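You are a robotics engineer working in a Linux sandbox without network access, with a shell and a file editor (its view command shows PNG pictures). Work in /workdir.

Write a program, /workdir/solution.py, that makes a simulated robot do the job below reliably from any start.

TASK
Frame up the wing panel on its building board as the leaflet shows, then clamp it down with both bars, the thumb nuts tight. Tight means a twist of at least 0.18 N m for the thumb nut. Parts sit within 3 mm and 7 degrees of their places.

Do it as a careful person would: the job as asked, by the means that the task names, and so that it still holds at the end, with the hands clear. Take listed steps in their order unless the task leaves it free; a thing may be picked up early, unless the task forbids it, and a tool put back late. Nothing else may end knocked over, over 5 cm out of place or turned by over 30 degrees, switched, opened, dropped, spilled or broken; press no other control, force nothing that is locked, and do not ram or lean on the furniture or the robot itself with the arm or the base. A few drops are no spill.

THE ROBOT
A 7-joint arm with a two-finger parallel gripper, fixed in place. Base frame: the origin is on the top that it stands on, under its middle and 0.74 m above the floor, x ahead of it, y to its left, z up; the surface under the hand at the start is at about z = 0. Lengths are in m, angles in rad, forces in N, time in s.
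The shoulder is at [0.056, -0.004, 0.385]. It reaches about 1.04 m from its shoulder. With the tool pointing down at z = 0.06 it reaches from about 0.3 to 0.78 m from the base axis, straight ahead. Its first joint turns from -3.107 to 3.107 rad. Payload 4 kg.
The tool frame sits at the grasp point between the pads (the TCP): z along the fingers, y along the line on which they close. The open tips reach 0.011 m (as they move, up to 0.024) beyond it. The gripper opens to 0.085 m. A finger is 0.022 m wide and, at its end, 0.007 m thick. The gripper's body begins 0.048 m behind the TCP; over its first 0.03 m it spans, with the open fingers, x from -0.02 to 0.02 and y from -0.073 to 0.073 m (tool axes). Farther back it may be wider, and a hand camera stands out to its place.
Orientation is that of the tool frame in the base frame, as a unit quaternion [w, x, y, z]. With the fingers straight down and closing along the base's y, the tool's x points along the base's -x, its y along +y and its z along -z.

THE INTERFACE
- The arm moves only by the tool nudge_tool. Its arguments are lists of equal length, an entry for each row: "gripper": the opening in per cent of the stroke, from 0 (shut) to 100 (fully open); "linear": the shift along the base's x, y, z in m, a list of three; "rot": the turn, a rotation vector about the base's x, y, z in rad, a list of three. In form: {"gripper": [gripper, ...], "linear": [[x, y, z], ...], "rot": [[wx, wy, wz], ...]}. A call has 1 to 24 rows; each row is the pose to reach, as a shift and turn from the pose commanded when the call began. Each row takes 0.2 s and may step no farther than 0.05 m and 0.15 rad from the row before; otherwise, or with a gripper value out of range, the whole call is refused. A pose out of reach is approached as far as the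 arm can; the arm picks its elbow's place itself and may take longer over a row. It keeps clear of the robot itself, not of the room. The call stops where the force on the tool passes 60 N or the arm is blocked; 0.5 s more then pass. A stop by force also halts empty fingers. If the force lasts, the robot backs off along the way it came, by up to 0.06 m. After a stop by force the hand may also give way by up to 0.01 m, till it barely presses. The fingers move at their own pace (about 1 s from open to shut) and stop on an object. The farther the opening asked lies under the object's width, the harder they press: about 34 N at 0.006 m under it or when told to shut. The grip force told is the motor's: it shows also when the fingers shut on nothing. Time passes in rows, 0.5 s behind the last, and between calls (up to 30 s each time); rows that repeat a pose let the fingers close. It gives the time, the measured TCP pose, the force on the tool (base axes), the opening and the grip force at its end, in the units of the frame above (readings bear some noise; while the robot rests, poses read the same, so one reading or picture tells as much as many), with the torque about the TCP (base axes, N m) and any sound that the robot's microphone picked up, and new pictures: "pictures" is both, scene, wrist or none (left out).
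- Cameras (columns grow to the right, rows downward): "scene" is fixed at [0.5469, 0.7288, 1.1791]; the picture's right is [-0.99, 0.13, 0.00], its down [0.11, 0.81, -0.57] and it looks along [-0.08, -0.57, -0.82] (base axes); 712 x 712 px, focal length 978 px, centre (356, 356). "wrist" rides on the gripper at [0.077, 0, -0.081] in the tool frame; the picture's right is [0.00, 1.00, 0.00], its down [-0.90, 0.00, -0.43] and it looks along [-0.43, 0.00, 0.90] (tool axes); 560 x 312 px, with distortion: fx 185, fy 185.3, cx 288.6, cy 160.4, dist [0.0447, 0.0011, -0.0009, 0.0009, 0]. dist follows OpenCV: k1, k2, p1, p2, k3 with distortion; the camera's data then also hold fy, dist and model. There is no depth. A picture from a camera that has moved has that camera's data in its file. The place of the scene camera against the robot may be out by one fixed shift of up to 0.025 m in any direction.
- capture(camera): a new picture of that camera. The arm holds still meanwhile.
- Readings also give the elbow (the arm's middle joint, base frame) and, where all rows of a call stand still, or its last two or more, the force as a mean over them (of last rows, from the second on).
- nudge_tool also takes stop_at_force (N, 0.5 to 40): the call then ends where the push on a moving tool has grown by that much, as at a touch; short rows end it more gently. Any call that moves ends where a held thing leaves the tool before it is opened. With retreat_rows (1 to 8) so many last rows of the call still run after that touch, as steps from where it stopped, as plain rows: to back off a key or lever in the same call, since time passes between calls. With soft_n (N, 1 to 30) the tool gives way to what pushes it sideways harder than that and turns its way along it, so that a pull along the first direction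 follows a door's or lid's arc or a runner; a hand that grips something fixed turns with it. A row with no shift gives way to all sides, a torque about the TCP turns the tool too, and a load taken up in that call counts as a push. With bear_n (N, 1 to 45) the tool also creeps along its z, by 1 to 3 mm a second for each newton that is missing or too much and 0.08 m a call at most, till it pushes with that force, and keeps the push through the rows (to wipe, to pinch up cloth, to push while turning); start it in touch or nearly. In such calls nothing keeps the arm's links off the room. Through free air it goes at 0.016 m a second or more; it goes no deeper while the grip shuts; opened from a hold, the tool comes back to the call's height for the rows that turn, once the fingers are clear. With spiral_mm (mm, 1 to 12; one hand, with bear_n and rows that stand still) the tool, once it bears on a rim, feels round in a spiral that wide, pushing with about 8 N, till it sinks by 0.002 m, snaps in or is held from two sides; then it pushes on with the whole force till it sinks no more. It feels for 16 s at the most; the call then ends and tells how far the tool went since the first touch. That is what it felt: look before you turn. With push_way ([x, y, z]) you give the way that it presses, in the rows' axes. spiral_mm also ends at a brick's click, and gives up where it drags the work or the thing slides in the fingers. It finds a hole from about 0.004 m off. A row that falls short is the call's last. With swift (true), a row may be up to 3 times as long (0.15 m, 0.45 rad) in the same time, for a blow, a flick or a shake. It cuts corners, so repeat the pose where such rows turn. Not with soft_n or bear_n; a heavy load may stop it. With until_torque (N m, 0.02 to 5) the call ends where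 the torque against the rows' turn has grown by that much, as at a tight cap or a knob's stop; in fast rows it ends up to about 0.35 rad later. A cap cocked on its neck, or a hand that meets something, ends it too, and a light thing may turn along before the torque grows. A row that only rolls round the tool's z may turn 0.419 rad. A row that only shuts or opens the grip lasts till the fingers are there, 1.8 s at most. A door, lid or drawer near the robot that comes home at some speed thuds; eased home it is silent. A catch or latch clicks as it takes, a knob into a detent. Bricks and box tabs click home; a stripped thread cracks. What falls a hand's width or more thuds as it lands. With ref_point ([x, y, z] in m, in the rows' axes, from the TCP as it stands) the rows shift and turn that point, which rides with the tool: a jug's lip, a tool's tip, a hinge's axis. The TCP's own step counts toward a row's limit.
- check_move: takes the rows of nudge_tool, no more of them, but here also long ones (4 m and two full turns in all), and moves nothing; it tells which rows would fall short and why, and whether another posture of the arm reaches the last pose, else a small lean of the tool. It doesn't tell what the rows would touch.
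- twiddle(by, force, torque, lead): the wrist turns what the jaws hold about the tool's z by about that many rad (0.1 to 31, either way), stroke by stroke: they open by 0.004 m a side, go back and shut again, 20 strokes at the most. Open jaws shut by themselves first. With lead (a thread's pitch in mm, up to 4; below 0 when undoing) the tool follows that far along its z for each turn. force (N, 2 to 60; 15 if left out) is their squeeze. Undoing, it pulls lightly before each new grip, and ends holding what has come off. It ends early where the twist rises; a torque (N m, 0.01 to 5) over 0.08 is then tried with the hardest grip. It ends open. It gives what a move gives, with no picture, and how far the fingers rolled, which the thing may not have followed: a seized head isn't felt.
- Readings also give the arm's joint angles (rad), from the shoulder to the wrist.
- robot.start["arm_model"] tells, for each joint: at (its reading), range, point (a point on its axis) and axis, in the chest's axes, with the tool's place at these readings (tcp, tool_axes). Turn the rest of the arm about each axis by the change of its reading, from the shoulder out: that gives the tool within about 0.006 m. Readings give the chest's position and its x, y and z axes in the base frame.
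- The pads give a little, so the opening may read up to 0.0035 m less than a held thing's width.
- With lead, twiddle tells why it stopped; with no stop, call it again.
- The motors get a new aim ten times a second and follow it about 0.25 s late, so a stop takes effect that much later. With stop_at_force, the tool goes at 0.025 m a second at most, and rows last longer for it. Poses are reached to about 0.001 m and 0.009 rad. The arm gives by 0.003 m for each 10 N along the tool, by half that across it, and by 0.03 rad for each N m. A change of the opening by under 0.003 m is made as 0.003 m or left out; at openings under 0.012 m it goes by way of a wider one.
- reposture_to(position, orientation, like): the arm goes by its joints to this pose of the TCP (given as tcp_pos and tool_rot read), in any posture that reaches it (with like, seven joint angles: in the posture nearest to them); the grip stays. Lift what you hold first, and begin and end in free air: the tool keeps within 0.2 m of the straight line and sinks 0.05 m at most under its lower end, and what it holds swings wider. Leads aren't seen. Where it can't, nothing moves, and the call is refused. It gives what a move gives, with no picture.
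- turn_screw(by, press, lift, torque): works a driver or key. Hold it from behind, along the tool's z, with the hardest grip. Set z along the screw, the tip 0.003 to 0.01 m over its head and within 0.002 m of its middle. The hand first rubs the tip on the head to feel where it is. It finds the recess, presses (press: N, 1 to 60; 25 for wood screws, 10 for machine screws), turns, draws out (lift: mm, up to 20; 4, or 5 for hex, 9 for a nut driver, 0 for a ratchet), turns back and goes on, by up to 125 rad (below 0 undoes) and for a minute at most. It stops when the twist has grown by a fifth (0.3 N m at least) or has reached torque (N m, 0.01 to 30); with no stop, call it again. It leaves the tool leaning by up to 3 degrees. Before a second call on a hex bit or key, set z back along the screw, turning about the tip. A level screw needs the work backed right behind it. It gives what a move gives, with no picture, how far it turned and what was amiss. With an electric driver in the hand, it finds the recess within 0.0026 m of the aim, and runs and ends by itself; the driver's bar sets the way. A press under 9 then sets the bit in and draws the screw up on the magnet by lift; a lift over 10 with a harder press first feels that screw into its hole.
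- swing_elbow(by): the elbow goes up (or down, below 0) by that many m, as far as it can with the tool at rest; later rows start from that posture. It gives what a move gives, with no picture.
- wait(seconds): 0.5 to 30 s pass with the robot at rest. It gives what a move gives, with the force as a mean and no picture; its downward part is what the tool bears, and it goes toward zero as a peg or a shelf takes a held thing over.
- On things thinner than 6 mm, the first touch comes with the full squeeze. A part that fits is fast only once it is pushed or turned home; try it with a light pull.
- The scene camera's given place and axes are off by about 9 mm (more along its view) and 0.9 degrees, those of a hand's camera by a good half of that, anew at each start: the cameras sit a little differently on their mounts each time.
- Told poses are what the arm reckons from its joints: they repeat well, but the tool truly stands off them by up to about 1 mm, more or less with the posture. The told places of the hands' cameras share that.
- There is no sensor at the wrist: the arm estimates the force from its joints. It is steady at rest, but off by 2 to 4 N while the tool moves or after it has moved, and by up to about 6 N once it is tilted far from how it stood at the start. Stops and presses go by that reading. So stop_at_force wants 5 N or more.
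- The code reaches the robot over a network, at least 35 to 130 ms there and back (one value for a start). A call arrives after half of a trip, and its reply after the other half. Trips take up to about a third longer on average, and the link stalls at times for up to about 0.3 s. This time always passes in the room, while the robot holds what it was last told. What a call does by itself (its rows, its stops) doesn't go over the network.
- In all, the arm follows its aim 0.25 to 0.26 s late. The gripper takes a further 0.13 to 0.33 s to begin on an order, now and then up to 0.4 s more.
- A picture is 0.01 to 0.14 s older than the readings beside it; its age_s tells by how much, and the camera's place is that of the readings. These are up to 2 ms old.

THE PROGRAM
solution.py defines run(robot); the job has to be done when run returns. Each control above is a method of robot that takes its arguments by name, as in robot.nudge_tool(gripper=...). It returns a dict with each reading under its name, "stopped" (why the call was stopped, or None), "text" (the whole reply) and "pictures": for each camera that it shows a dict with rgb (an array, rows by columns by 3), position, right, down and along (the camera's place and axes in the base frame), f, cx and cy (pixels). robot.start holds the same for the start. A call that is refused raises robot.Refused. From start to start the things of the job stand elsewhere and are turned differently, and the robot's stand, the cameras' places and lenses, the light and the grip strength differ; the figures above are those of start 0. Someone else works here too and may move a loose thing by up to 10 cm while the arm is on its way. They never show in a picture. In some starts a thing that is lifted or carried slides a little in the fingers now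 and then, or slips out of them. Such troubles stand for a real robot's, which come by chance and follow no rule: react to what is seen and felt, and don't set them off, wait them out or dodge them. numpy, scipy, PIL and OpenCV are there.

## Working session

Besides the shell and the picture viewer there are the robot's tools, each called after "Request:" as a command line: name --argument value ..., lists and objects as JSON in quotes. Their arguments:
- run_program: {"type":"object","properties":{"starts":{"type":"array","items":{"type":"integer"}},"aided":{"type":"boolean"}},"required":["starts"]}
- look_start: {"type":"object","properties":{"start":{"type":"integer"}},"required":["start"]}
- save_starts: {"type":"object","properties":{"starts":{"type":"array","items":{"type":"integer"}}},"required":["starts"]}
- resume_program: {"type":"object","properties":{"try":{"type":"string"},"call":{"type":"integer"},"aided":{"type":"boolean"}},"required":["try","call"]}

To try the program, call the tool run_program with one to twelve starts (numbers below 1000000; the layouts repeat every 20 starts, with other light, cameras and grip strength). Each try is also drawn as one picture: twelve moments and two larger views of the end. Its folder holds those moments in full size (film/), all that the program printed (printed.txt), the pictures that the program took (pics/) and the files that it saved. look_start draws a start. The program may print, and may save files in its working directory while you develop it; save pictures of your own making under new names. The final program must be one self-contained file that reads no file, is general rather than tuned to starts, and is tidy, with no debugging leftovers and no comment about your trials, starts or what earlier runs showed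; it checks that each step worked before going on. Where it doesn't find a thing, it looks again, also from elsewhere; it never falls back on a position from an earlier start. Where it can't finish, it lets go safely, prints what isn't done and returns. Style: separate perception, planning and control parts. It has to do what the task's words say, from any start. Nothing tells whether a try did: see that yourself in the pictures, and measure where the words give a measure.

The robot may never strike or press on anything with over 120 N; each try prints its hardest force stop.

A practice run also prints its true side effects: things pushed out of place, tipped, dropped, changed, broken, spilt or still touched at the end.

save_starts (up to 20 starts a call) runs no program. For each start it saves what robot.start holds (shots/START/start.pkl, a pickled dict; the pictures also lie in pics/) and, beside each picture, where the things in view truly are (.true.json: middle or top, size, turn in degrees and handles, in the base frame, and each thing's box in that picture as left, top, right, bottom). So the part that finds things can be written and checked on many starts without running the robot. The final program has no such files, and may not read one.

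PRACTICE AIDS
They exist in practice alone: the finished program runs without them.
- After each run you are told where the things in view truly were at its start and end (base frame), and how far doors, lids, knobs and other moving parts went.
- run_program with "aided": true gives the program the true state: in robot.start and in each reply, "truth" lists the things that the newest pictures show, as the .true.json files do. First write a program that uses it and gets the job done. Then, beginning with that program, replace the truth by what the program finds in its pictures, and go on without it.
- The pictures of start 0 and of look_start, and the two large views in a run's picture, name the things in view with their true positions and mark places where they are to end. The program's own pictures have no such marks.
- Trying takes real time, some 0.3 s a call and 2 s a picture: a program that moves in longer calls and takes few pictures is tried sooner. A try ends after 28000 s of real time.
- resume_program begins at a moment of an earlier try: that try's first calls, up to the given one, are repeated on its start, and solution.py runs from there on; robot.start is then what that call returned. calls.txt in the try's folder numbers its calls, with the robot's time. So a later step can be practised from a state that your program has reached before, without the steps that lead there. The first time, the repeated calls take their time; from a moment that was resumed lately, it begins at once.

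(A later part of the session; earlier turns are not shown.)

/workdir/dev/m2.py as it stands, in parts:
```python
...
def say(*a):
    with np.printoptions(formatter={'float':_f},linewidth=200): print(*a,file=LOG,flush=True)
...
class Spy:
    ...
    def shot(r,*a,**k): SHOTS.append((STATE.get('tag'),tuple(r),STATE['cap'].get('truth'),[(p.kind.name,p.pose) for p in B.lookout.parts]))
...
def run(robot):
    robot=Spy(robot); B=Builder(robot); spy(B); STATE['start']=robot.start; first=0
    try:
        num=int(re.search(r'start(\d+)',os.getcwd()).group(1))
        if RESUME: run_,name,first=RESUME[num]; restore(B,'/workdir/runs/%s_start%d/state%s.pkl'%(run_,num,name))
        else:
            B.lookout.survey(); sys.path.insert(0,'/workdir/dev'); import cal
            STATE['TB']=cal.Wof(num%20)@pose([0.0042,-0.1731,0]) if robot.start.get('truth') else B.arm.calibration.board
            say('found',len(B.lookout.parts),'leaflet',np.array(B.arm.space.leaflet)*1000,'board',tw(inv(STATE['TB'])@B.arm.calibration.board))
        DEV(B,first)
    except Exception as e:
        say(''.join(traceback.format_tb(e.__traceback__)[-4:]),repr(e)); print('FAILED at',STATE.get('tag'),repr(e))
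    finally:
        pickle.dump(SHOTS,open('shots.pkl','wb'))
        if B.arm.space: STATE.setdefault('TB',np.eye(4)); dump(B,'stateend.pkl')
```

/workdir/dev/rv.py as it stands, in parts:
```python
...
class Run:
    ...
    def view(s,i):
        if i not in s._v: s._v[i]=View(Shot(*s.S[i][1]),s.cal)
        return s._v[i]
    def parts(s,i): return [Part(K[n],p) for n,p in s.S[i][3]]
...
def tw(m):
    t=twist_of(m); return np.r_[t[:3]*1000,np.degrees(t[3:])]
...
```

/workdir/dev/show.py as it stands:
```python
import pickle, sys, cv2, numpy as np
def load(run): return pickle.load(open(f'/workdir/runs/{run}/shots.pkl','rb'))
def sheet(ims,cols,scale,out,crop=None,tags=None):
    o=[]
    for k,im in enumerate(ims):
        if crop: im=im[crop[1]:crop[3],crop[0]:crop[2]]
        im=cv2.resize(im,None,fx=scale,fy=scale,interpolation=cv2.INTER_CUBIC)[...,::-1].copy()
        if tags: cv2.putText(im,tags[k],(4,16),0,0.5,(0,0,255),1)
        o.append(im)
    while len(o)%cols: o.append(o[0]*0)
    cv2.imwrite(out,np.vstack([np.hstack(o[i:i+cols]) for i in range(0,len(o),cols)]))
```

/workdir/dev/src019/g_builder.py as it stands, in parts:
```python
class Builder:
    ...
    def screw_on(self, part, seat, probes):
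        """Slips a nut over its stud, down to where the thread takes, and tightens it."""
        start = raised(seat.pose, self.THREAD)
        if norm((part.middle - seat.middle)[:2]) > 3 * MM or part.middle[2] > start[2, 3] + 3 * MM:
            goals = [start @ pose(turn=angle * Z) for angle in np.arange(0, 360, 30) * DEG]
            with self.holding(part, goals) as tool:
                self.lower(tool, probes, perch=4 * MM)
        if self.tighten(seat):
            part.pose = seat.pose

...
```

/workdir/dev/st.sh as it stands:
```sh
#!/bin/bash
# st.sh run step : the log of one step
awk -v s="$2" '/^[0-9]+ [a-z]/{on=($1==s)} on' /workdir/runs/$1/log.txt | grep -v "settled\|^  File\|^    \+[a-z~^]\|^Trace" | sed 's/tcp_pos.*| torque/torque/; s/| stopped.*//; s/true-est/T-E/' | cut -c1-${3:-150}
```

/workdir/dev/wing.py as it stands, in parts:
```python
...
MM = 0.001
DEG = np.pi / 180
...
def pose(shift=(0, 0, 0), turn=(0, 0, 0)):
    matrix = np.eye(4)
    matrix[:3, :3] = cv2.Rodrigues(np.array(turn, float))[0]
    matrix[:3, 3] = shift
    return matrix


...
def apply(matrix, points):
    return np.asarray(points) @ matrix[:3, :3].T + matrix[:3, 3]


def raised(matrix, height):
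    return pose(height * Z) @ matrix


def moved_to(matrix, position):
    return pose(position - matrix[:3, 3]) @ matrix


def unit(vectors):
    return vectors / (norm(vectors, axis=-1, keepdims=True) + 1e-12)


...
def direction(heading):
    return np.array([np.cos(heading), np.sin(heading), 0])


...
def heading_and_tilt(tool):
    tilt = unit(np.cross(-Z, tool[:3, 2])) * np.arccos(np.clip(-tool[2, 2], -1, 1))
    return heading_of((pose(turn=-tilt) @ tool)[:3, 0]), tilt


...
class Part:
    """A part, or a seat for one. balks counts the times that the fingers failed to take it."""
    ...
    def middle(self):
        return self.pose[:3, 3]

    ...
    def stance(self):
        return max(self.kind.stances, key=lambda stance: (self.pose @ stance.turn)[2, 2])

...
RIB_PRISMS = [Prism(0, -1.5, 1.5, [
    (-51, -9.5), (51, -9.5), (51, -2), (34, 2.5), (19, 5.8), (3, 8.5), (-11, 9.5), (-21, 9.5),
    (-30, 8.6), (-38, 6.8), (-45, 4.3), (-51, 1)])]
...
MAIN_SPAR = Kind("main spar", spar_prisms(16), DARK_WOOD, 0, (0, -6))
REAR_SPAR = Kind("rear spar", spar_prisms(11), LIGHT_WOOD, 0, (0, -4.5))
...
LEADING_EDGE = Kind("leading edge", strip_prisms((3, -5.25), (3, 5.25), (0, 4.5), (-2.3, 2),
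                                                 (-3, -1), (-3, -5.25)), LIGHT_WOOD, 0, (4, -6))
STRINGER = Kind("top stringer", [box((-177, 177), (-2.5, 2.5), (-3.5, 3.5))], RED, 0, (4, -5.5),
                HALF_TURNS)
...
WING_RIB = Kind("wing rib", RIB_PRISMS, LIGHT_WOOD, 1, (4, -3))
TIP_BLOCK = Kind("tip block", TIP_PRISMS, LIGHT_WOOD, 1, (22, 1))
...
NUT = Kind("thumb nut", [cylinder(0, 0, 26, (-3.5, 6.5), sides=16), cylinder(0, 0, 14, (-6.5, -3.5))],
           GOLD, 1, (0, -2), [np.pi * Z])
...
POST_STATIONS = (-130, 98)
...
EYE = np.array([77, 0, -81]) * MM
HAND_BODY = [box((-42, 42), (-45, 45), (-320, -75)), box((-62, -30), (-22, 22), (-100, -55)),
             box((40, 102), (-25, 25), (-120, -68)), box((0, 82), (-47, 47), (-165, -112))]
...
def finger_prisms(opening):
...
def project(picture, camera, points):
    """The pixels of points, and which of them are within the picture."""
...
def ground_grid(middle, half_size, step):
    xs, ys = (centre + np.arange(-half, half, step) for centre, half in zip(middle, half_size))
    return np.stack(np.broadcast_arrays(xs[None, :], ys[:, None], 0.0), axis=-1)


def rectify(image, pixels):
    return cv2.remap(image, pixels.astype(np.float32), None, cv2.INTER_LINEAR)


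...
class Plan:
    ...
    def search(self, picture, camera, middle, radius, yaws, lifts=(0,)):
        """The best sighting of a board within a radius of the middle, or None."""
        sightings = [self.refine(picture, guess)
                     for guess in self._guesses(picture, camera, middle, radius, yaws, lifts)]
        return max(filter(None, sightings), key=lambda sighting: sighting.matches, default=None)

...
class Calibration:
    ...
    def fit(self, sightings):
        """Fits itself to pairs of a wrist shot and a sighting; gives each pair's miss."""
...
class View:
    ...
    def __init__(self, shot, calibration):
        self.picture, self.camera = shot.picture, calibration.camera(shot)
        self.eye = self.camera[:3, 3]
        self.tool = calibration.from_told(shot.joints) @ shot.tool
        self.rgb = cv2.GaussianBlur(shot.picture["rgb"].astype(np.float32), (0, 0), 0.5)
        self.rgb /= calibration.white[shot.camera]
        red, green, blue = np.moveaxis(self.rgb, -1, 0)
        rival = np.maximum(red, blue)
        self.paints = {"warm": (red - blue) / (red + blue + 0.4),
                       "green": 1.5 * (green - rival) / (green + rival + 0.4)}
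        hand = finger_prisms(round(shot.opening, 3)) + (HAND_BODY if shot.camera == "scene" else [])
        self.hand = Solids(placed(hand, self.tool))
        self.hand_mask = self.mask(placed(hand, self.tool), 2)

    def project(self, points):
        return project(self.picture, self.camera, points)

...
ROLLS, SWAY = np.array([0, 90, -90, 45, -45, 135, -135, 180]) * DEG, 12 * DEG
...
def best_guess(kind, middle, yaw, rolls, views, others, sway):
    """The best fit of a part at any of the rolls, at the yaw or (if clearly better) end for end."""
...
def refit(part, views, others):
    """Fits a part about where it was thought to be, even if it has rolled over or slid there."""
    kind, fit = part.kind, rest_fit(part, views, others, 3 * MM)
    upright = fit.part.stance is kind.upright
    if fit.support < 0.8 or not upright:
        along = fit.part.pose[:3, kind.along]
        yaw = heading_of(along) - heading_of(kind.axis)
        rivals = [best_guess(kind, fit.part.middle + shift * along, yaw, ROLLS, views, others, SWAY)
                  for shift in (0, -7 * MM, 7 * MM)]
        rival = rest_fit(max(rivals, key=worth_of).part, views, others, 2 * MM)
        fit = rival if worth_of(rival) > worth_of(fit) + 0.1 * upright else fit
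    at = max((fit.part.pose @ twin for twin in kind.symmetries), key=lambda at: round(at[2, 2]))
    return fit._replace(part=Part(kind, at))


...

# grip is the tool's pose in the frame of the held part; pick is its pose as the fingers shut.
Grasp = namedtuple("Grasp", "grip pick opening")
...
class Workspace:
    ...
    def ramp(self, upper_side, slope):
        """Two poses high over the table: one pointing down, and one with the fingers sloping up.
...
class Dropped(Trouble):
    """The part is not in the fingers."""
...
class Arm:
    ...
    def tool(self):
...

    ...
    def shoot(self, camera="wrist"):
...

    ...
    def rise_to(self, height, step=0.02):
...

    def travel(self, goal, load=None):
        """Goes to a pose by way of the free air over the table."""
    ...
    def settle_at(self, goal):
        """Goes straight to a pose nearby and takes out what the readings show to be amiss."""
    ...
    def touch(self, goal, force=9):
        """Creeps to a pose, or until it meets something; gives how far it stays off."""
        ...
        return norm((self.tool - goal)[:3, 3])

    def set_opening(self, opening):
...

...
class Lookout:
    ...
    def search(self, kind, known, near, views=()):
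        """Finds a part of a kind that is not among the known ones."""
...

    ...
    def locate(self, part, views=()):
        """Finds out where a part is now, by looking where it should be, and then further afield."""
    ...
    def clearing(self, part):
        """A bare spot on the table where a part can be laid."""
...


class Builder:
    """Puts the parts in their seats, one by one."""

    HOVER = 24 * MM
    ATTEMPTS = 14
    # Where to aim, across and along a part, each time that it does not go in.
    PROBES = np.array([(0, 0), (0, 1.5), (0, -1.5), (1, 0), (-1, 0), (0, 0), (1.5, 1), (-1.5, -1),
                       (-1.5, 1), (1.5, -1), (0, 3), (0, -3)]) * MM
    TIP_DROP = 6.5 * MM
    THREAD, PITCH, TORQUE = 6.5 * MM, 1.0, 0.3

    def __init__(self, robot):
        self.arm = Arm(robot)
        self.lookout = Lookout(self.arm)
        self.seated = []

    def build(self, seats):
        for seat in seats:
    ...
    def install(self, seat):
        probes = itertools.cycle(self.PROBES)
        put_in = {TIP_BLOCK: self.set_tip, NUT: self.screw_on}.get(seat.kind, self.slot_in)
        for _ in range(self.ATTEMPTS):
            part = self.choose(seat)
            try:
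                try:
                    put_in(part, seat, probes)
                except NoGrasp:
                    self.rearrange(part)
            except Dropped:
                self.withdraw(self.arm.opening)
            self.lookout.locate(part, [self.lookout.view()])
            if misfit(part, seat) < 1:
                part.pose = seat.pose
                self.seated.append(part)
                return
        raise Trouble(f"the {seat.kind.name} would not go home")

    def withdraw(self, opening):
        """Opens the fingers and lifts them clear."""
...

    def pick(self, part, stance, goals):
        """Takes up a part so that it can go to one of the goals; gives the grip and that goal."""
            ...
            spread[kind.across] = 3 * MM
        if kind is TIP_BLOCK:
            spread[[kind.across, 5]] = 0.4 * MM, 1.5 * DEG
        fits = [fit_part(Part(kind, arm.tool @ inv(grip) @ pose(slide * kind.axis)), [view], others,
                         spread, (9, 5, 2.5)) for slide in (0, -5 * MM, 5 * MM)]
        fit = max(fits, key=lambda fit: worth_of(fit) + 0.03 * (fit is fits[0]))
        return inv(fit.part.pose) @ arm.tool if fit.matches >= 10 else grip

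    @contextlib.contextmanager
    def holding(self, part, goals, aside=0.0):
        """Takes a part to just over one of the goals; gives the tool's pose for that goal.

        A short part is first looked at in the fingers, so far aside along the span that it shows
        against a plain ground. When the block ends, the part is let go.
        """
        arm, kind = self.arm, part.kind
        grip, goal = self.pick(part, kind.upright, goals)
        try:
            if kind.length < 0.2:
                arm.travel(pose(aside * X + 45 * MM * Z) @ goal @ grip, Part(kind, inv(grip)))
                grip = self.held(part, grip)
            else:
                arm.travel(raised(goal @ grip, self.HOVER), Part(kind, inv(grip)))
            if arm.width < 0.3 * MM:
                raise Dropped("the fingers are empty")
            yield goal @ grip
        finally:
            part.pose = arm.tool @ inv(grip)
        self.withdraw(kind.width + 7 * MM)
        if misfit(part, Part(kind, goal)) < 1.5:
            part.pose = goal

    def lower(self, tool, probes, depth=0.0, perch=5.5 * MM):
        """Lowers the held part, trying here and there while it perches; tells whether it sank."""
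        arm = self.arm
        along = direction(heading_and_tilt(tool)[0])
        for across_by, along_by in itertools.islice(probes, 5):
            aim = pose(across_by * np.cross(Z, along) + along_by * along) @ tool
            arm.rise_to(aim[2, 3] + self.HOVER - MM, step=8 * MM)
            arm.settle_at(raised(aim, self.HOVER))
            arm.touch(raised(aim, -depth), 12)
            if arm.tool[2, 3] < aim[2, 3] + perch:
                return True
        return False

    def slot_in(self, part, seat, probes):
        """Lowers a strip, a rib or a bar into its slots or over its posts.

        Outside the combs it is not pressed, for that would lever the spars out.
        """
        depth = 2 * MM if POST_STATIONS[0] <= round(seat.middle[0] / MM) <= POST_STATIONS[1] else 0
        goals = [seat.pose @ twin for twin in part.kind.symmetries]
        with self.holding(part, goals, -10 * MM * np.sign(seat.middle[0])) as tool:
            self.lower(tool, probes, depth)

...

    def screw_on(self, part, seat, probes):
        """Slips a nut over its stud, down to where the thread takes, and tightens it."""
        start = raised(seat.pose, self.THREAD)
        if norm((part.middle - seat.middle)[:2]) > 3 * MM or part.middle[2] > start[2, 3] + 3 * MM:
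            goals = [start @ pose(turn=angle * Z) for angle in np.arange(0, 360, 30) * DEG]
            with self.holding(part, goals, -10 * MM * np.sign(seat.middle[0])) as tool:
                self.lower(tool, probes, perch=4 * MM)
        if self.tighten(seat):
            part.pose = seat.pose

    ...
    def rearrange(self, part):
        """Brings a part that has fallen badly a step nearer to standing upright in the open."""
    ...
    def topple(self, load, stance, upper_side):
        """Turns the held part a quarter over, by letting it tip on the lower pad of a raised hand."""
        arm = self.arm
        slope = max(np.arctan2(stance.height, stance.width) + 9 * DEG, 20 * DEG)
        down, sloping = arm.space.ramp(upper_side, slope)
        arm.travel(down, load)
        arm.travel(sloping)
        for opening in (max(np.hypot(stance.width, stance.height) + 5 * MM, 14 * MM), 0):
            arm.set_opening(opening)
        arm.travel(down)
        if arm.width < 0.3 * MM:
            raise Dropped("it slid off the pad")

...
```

View /workdir/v/a.png

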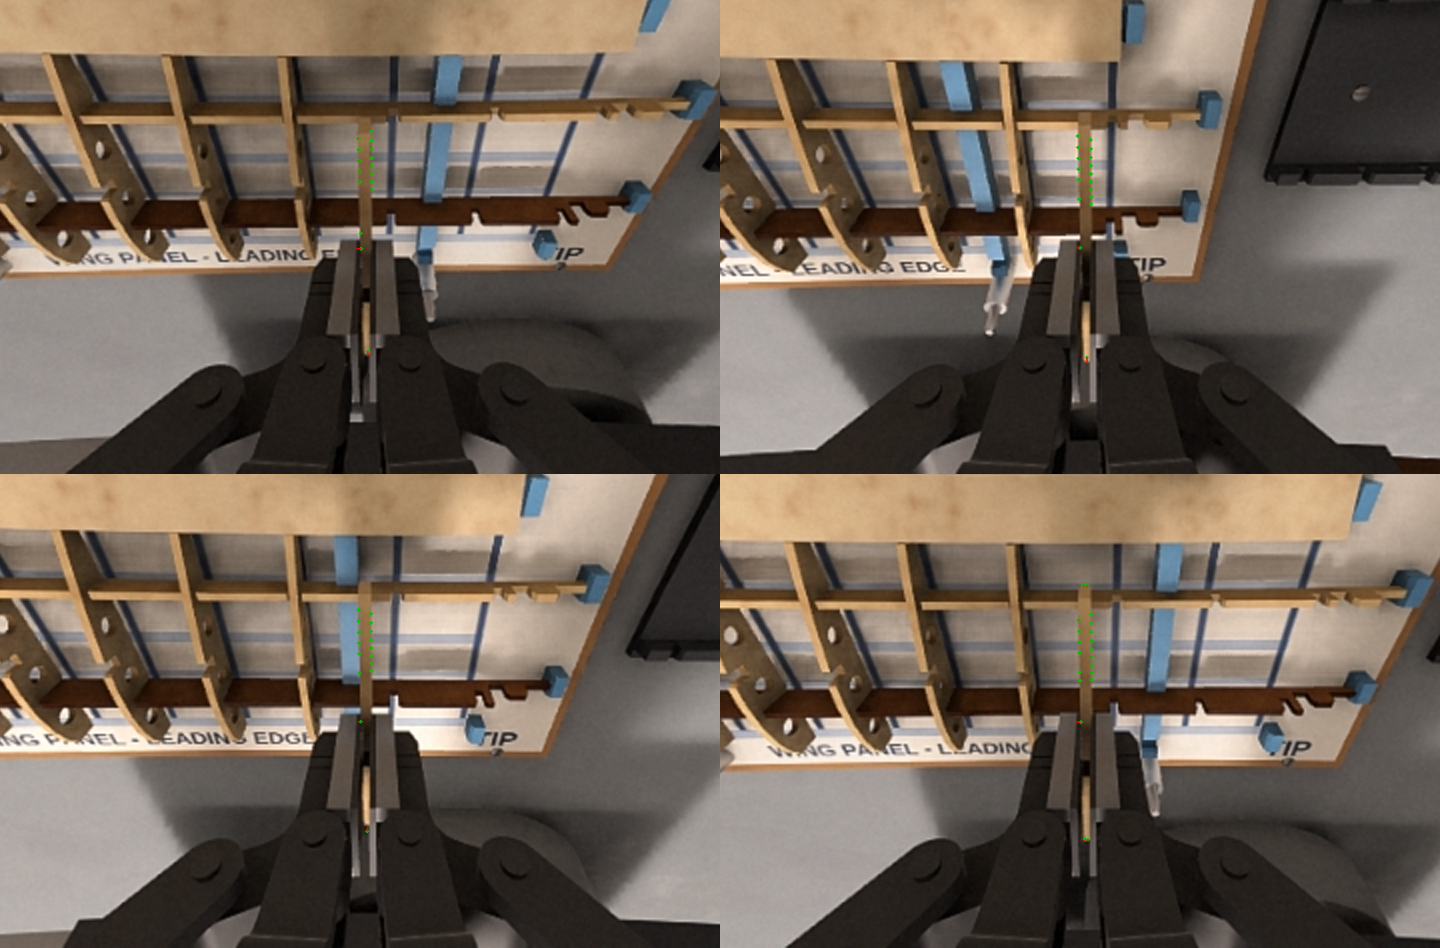

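```bash
cd /workdir/dev; cat > t42.py <<'E'
import sys,re,glob,numpy as np
for run in sys.argv[1:]:
  for d in sorted(glob.glob('/workdir/runs/%s_start*'%run)):
    L=open(d+'/log.txt').read().split('\n'); step=None; phase=None
    for k,l in enumerate(L):
        m=re.match(r'(\d+) \w',l)
        if m: step=int(m.group(1))
        if 'GAVEUP' in l: break
        if l.startswith('   grasp'): phase='pick'
        if l.startswith('   shut'): phase='place'
        if 'DRAG' in l: phase='drag'
        m=re.search(r'touch \[(.*?)\] \[(.*?)\] (stop)?',l)
        if m and m.group(3) and phase=='place':
            nxt=next((x for x in L[k+1:k+12] if 'misfit' in x or 'touch' in x),'')
            z=np.array(m.group(1).split(),float)[2]
            if z>2.2 or step in (3,4,11,12,15): print(d.split('/')[-1],step,m.group(1),'|',m.group(2),'->',nxt.strip()[:60])
E
python t42.py 019 022 | head -120
```

```text
022_start11 4 0.2 0.0 16.2 | 0.6 -0.5 2.5 -> misfit 239.8 x [-32.8 -150.5 -26.8 -89.1 54.1 89.4] | seat t
022_start13 1 -0.2 -0.3 5.2 | -0.7 1.3 2.3 -> misfit 6.3 x [-0.2 0.1 2.3 -0.0 -1.2 -0.3] | seat true-est [
022_start16 10 -0.2 -0.4 4.0 | 0.5 1.0 1.2 -> misfit 6.6 x [-0.7 1.0 1.7 5.4 0.0 -0.0] | seat true-est [-0
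022_start16 10 0.0 0.6 8.9 | 0.7 1.2 3.1 -> touch [0.2 -0.6 3.3] [0.6 1.3 0.8] stop call 320
022_start16 10 0.2 -0.6 3.3 | 0.6 1.3 0.8 -> misfit 1.8 x [0.1 1.2 -0.6 -0.0 -0.0 0.0] | seat true-est [-
```

```bash
cd /workdir/dev; ./st.sh 022_start16 12 170 | head -30; ./st.sh 022_start13 1 170 | head -40; grep -n "stopped" ../runs/022_start13/calls.txt | head; head -5 ../runs/022_start13/calls.txt; ls ../runs/022_start13
```

```text
12 wing rib call 348 t 491.6
   grasp [-352.5 30.2 17.0] [-0.0 7.1 22.6 89.9 -10.0 0.0 14.0]
   fit pick #107 0.97 68 [0.4 -0.6 -0.0 0.0 -0.0 0.2] T-E [-0.1 0.5 1.0] yaw -0.1 tilt 0.0
   touch [0.7 0.1 -0.4] [0.5 0.5 0.3]  call 356
   shut 2.8
   held #108 [0.0 -2.5 0.0 -0.0 -0.0 -0.0] T-E [-0.6 2.9 0.3] yaw 0.1 tilt 0.0
   touch [0.2 -0.3 2.6] [1.0 0.9 9.8]  call 365
   fit locate #111 0.63 98 [154.8 1.7 26.4 -0.0 -0.0 -0.1] stance 0 T-E [0.0 0.4 7.6] yaw 0.1 tilt 1.0
 GAVEUP Trouble('no wing rib was found')
1 rear spar call 85 t 150.9
   grasp [-4.0 194.6 17.9] [0.0 -0.0 19.6 -179.9 -0.0 0.0 10.0]
   fit pick #35 0.99 87 [0.0 0.7 -0.0 -0.0 -0.0 -0.2] T-E [0.5 -0.3 0.1] yaw 0.1 tilt 0.0
   touch [0.0 0.9 0.2] [-0.8 0.7 0.8]  call 91
   shut 3.2
   touch [-0.2 -0.3 5.2] [-0.7 1.3 2.3] stop call 98
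   fit locate #40 0.84 186 [-4.2 29.1 25.8 -0.0 -1.2 -0.3] stance 0 T-E [-0.0 -0.3 0.2] yaw 0.3 tilt 10.0
   misfit 6.3 x [-0.2 0.1 2.3 -0.0 -1.2 -0.3] | seat T-E [-0.2 -0.1 2.5] yaw 0.0 tilt 10.0
   grasp [-4.2 29.1 25.8] [0.0 -0.0 19.6 179.7 -0.0 -1.2 14.0]
   fit pick #41 0.95 62 [-0.0 0.2 0.0 0.0 0.0 0.0] T-E [-0.0 -0.5 0.2] yaw 0.3 tilt 10.0
   touch [-0.4 0.2 -0.7] [0.1 0.1 0.6]  call 115
   shut 3.2
   touch [-0.8 -0.0 3.6] [-1.5 0.0 8.7]  call 123
   fit locate #46 0.94 219 [-6.6 29.0 25.5 -0.0 1.2 0.1] stance 0 T-E [0.3 0.6 0.5] yaw -0.1 tilt 1.0
   misfit 6.5 x [-2.6 0.0 2.0 -0.0 1.2 0.1] | seat T-E [-2.3 0.6 2.5] yaw 0.0 tilt 1.0
   grasp [-6.6 29.0 25.5] [0.0 -0.0 19.6 -179.9 -0.0 1.2 14.0]
   fit pick #47 1.00 71 [0.0 0.3 0.0 0.0 0.0 -0.1] T-E [0.3 0.2 0.5] yaw -0.0 tilt 1.0
   touch [-0.2 0.3 -0.1] [-0.6 -1.0 0.8]  call 139
   shut 2.9
   touch [-0.9 0.3 1.8] [-1.3 0.4 1.2] stop call 144
   fit locate #52 0.90 183 [-3.4 29.2 23.1 -0.0 0.0 0.1] stance 0 T-E [0.6 -0.3 0.9] yaw -0.1 tilt 0.0
   misfit 1.0 x [0.6 0.2 -0.4 -0.0 0.0 0.1] | seat T-E [1.2 -0.1 0.5] yaw 0.0 tilt 0.0
1 0.1 s capture
2 7.0 s nudge_tool
3 9.0 s nudge_tool
4 9.1 s capture
5 10.5 s swing_elbow
calls.txt
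film
film.png
log.txt
pics
printed.txt
shots.pkl
solution.py
state0.pkl
state1.pkl
state2.pkl
stateend.pkl
statefail2.pkl
```

```bash
cd /workdir/dev; cat > t43.py <<'E'
from rv import *
import sys
R=Run(sys.argv[1]); 
def ortho(idx,mid,half,h,step=0.4*MM):
    grid=ground_grid(mid,half,step)+h*MM*Z
    out=np.zeros(grid.shape[:2]+(3,)); best=np.zeros(grid.shape[:2])
    for i in idx:
        if R.S[i][1][0]!='wrist': continue
        v=R.view(i); px,w=v.project(grid); st=unit(v.eye-grid)[...,2]*w
        hm=rectify(v.hand_mask.astype(np.uint8),px)>0; st[hm]=0
        im=rectify(v.picture['rgb'],px); m=st>best; out[m]=im[m]; best[m]=st[m]
    im=(255*(out/255)**0.55).astype(np.uint8)[::-1].copy()
    x0,y0=grid[0,0,:2]; H=len(im)
    for x in range(-500,501,50):
        c=int((x*MM-x0)/step); cv2.line(im,(c,0),(c,8),(255,0,0)); cv2.putText(im,str(x),(c-10,20),0,0.35,(255,0,0))
    for y in range(-500,501,20):
        r=H-1-int((y*MM-y0)/step); cv2.line(im,(0,r),(8,r),(255,0,0)); cv2.putText(im,str(y),(10,r+4),0,0.35,(255,0,0))
    return im
im=ortho(range(1,29),(0.0,0.13),(0.46,0.19),float(sys.argv[2]),0.5*MM)
cv2.imwrite('/workdir/v/a.png',im[...,::-1])
for p in R.parts(31): print(p.kind.name,tw(p.pose))
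E
python t43.py 022_start16 15
```

```text
bar [-314.9   194.49   15.85    0.     -0.    -89.98]
bar [-316.81  154.24   16.05   -0.     -0.     87.41]
main spar [ -4. -21.  26.   0.   0.   0.]
rear spar [ -3.94 194.7   17.68   0.     0.     0.08]
trailing edge [-20.2  246.99  15.19   0.    -0.    -0.  ]
leading edge [-19.95 151.47  15.94  -0.     0.    -0.06]
top stringer [-20.22 216.74  15.92  -0.     0.    -0.01]
tip block [262.44 170.19  16.7   -0.    -0.    -0.05]
root rib [-324.91   30.48   17.6     0.     -0.     -0.04]
root rib [-271.1    30.26   17.12    0.     -0.     -0.04]
wing rib [-352.48   30.21   17.05    0.     -0.     -0.13]
wing rib [244.01  30.22  17.66  -0.    -0.     0.01]
wing rib [-244.28   30.28   17.25   -0.     -0.     -0.1 ]
wing rib [324.98  30.46  17.81  -0.    -0.    -0.11]
wing rib [352.03  30.43  17.75  -0.    -0.     0.05]
wing rib [270.95  30.36  17.83  -0.    -0.    -0.01]
wing rib [297.73  30.45  17.68  -0.    -0.    -0.04]
wing rib [-297.79   30.4    18.46   -0.     -0.     -0.09]
thumb nut [445.59 107.32   6.83  -0.     0.   -90.99]
thumb nut [323.71 166.23  11.95  -0.     0.    47.02]
```

View /workdir/v/a.png

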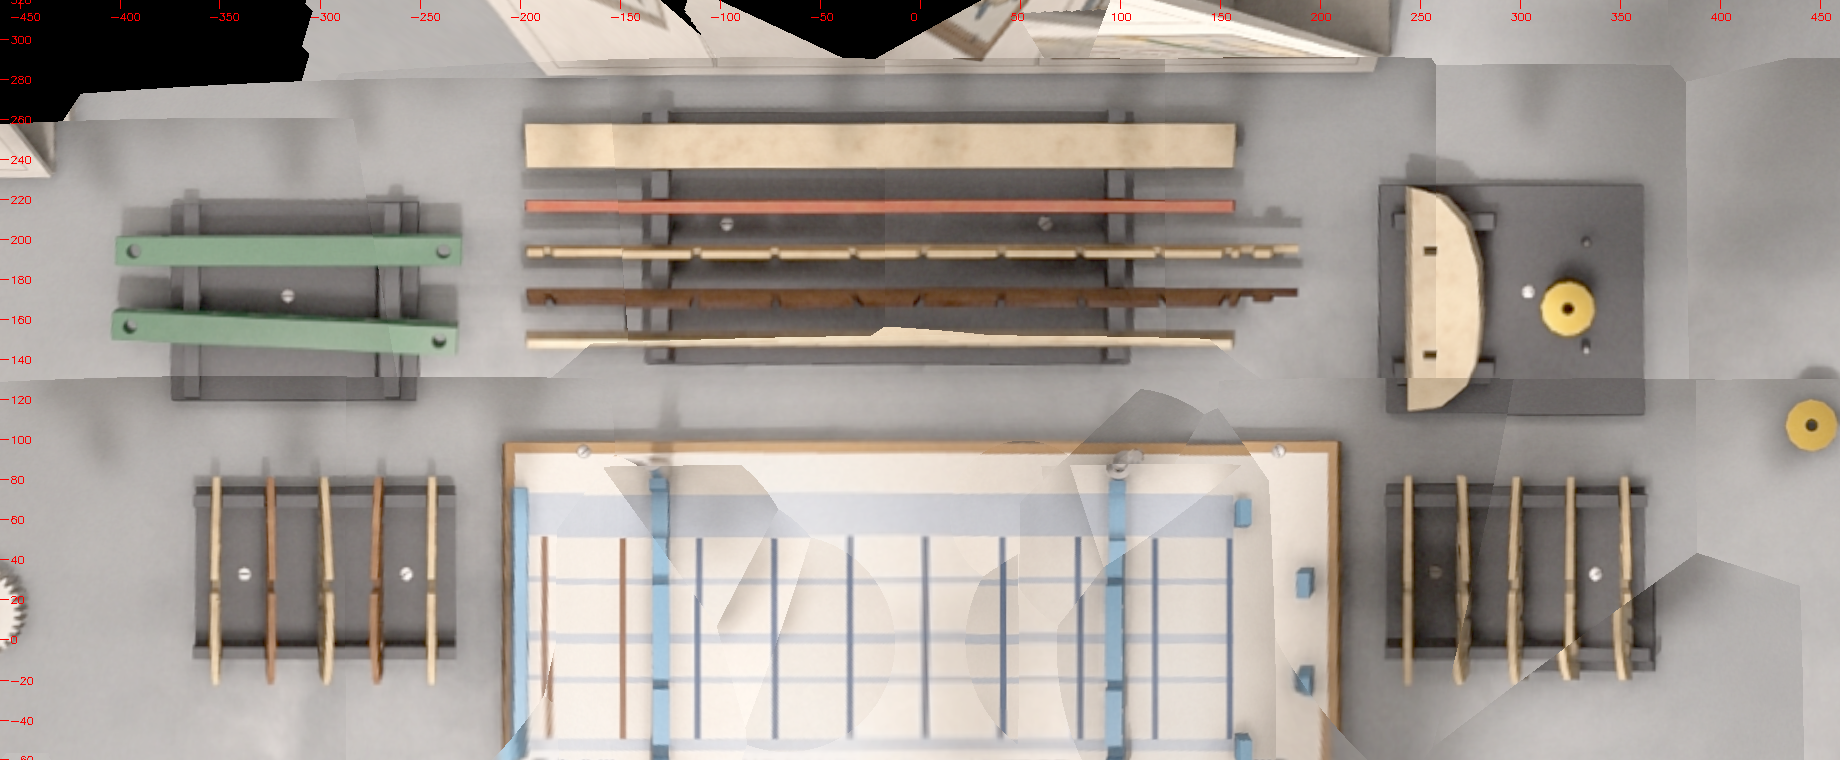

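```bash
cd /workdir/src; cp -r . ../dev/src022; python - <<'E'
import re
def sub(f,a,b,n=1):
    s=open(f).read(); assert s.count(a)>=1,(f,a); open(f,'w').write(s.replace(a,b) if n==0 else s.replace(a,b,n))
sub('c_perception.py','''        hand = finger_prisms(round(shot.opening, 3)) + (HAND_BODY if shot.camera == "scene" else [])
''','''        hand = finger_prisms(round(shot.opening, 3)) + finger_prisms(0) * (shot.opening < 5 * MM)
''')
sub('g_builder.py','''    @contextlib.contextmanager
    def holding(self, part, goals, aside=0.0):
        """Takes a part to just over one of the goals; gives the tool's pose for that goal.

        A short part is first looked at in the fingers, so far aside along the span that it shows
        against a plain ground. When the block ends, the part is let go.
        """
''','''    @contextlib.contextmanager
    def holding(self, part, goals):
        """Takes a part to just over one of the goals; gives the tool's pose for that goal.

        A short part is first looked at in the fingers. When the block ends, the part is let go.
        """
''')
sub('g_builder.py','''                arm.travel(pose(aside * X + 45 * MM * Z) @ goal @ grip, Part(kind, inv(grip)))
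''','''                arm.travel(showing(Part(kind, goal), grip), Part(kind, inv(grip)))
''')
sub('d_planning.py','''# grip is the tool's pose in the frame''','''def showing(seat, grip):
    """A pose near a seat in which the camera sees the held part's near end against plain ground."""
    kind = seat.kind
    at = pose((60 * MM if kind is TIP_BLOCK else -10 * MM * np.sign(seat.middle[0]), 0, 45 * MM))
    at = at @ seat.pose
    if kind.prisms is RIB_PRISMS:
        eye = apply(at @ grip, EYE)
        end = min(apply(at, kind.ends), key=lambda end: norm(end - eye))
        behind = end + (end - eye) * (end[2] - 24 * MM) / (eye[2] - end[2])
        at = pose((np.sign(end[1]) * 41 * MM - behind[1]) * Y) @ at
    return at @ grip


# grip is the tool's pose in the frame''')
s=open('g_builder.py').read()
a=s.index('    def lower('); b=s.index('    def screw_on(')
s=s[:a]+'''    def lower(self, tool, probes, perch, depth=0.0):
        """Lowers the held part, and tries here and there while it perches so high up."""
        arm = self.arm
        along = direction(heading_and_tilt(tool)[0])
        for across_by, along_by in itertools.islice(probes, 5):
            aim = pose(across_by * np.cross(Z, along) + along_by * along) @ tool
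            arm.rise_to(aim[2, 3] + self.HOVER - MM, step=8 * MM)
            arm.settle_at(raised(aim, self.HOVER))
            arm.touch(raised(aim, -depth), 12)
            if arm.tool[2, 3] < aim[2, 3] + perch:
                return

    def slot_in(self, part, seat, probes):
        """Lowers a strip, a rib or a bar to the bottom of its slots, or over its posts."""
        with self.holding(part, [seat.pose @ twin for twin in part.kind.symmetries]) as tool:
            self.lower(tool, probes, (3.5 if part.kind.length > 0.2 else 6) * MM, 2 * MM)

    def start_in(self, part, seat, probes):
        """Starts a part in its slots and lets it slide home.

        This is for parts outside the combs, where any pressure would lever the spars out.
        """
        slide = self.TIP_SLIDE if part.kind is TIP_BLOCK else self.RIB_SLIDE
        with self.holding(part, [raised(seat.pose, slide)]) as tool:
            self.lower(tool, [next(probes) / 2], 0)
        part.pose = seat.pose

'''+s[b:]
s=s.replace('''            with self.holding(part, goals, -10 * MM * np.sign(seat.middle[0])) as tool:
                self.lower(tool, probes, perch=4 * MM)''','''            with self.holding(part, goals) as tool:
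                self.lower(tool, probes, 4 * MM)''')
s=s.replace('''        put_in = {TIP_BLOCK: self.set_tip, NUT: self.screw_on}.get(seat.kind, self.slot_in)
''','''        between_combs = POST_STATIONS[0] <= round(seat.middle[0] / MM) <= POST_STATIONS[1]
        put_in = (self.screw_on if seat.kind is NUT else
                  self.slot_in if between_combs else self.start_in)
''')
s=s.replace('    TIP_DROP = 6.5 * MM\n','    TIP_SLIDE, RIB_SLIDE = 6.5 * MM, 8.5 * MM\n')
open('g_builder.py','w').write(s)
sub('c_perception.py','''        rivals = [best_guess(kind, fit.part.middle + shift * along, yaw, ROLLS, views, others, SWAY)
                  for shift in (0, -7 * MM, 7 * MM)]''','''        rivals = [best_guess(kind, fit.part.middle + 7 * MM * way, yaw, ROLLS, views, others, SWAY)
                  for way in (0, along, -along, Z)]''')
E
cd ../dev; cat > d4.py <<'E'
RESUME=None
def DEV(B,first):
    num=int(re.search(r'start(\d+)',os.getcwd()).group(1)); a=B.arm; L=B.lookout
    def topple(s,load,stance,side):
        slope = max(np.arctan2(stance.height, stance.width) + 9 * DEG, 20 * DEG)
        down, sloping = a.space.ramp(side, slope)
        a.travel(down, load); a.travel(sloping)
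        def pics(t): a.shoot(); say('   pic',t,'#%d'%(len(SHOTS)-1),'w %.1f'%(a.width*1000)); a.shoot('scene')
        pics('before')
        a.set_opening(max(np.hypot(stance.width, stance.height) + 5 * MM, 14 * MM)); pics('open')
        a.set_opening(0); pics('shut')
        a.travel(down)
        if a.width < 0.3 * MM: raise Dropped("it slid off the pad")
    Builder.topple=topple
    long={0:MAIN_SPAR,1:LEADING_EDGE,2:STRINGER,3:REAR_SPAR,4:LEADING_EDGE,5:MAIN_SPAR}[num%6]
    for k,kind in enumerate([WING_RIB,WING_RIB,long]):
        STATE['tag']=k; say(k,kind.name,'call',STATE.get('n'),'t',a.reading['time_s'])
        try:
            part=[p for p in L.parts if p.kind is kind and p not in B.seated][0]; B.seated.append(part)
            level=pose(L.clearing(part)+25*MM*Z)
            roll=pose(turn=(35 if k!=1 else -35)*DEG*kind.axis)
            grip,goal=B.pick(part,kind.upright,[level@pose(turn=(kind.along*np.pi/2+y)*Z)@roll for y in (0,np.pi)])
            a.travel(goal@grip,Part(kind,inv(grip))); B.withdraw(0.04); part.pose=moved_to(goal,np.r_[goal[:2,3],0.005])
            for attempt in range(4):
                L.locate(part,[L.view()])
                if part.stance is kind.upright or attempt==3: break
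                try: B.rearrange(part)
                except Dropped: B.withdraw(a.opening); raise
            say('   END',part.stance is kind.upright)
        except (Trouble,a.robot.Refused) as e:
            say(''.join(traceback.format_tb(e.__traceback__)[-3:]),'GAVEUP',repr(e)); print('GAVE UP',STATE['tag'],repr(e)); B.withdraw(0.04)
E
bash mk.sh d4.py; grep -n '"scene"' wing.py
```

```text
568:        if shot.camera == "scene":
1355:        for camera in ("scene", "wrist", "scene", "wrist"):
1386:        shot = arm.shoot("scene")
1391:            calibration.white["scene"] = self.plan.paper_colour([(shot, seen)])
```

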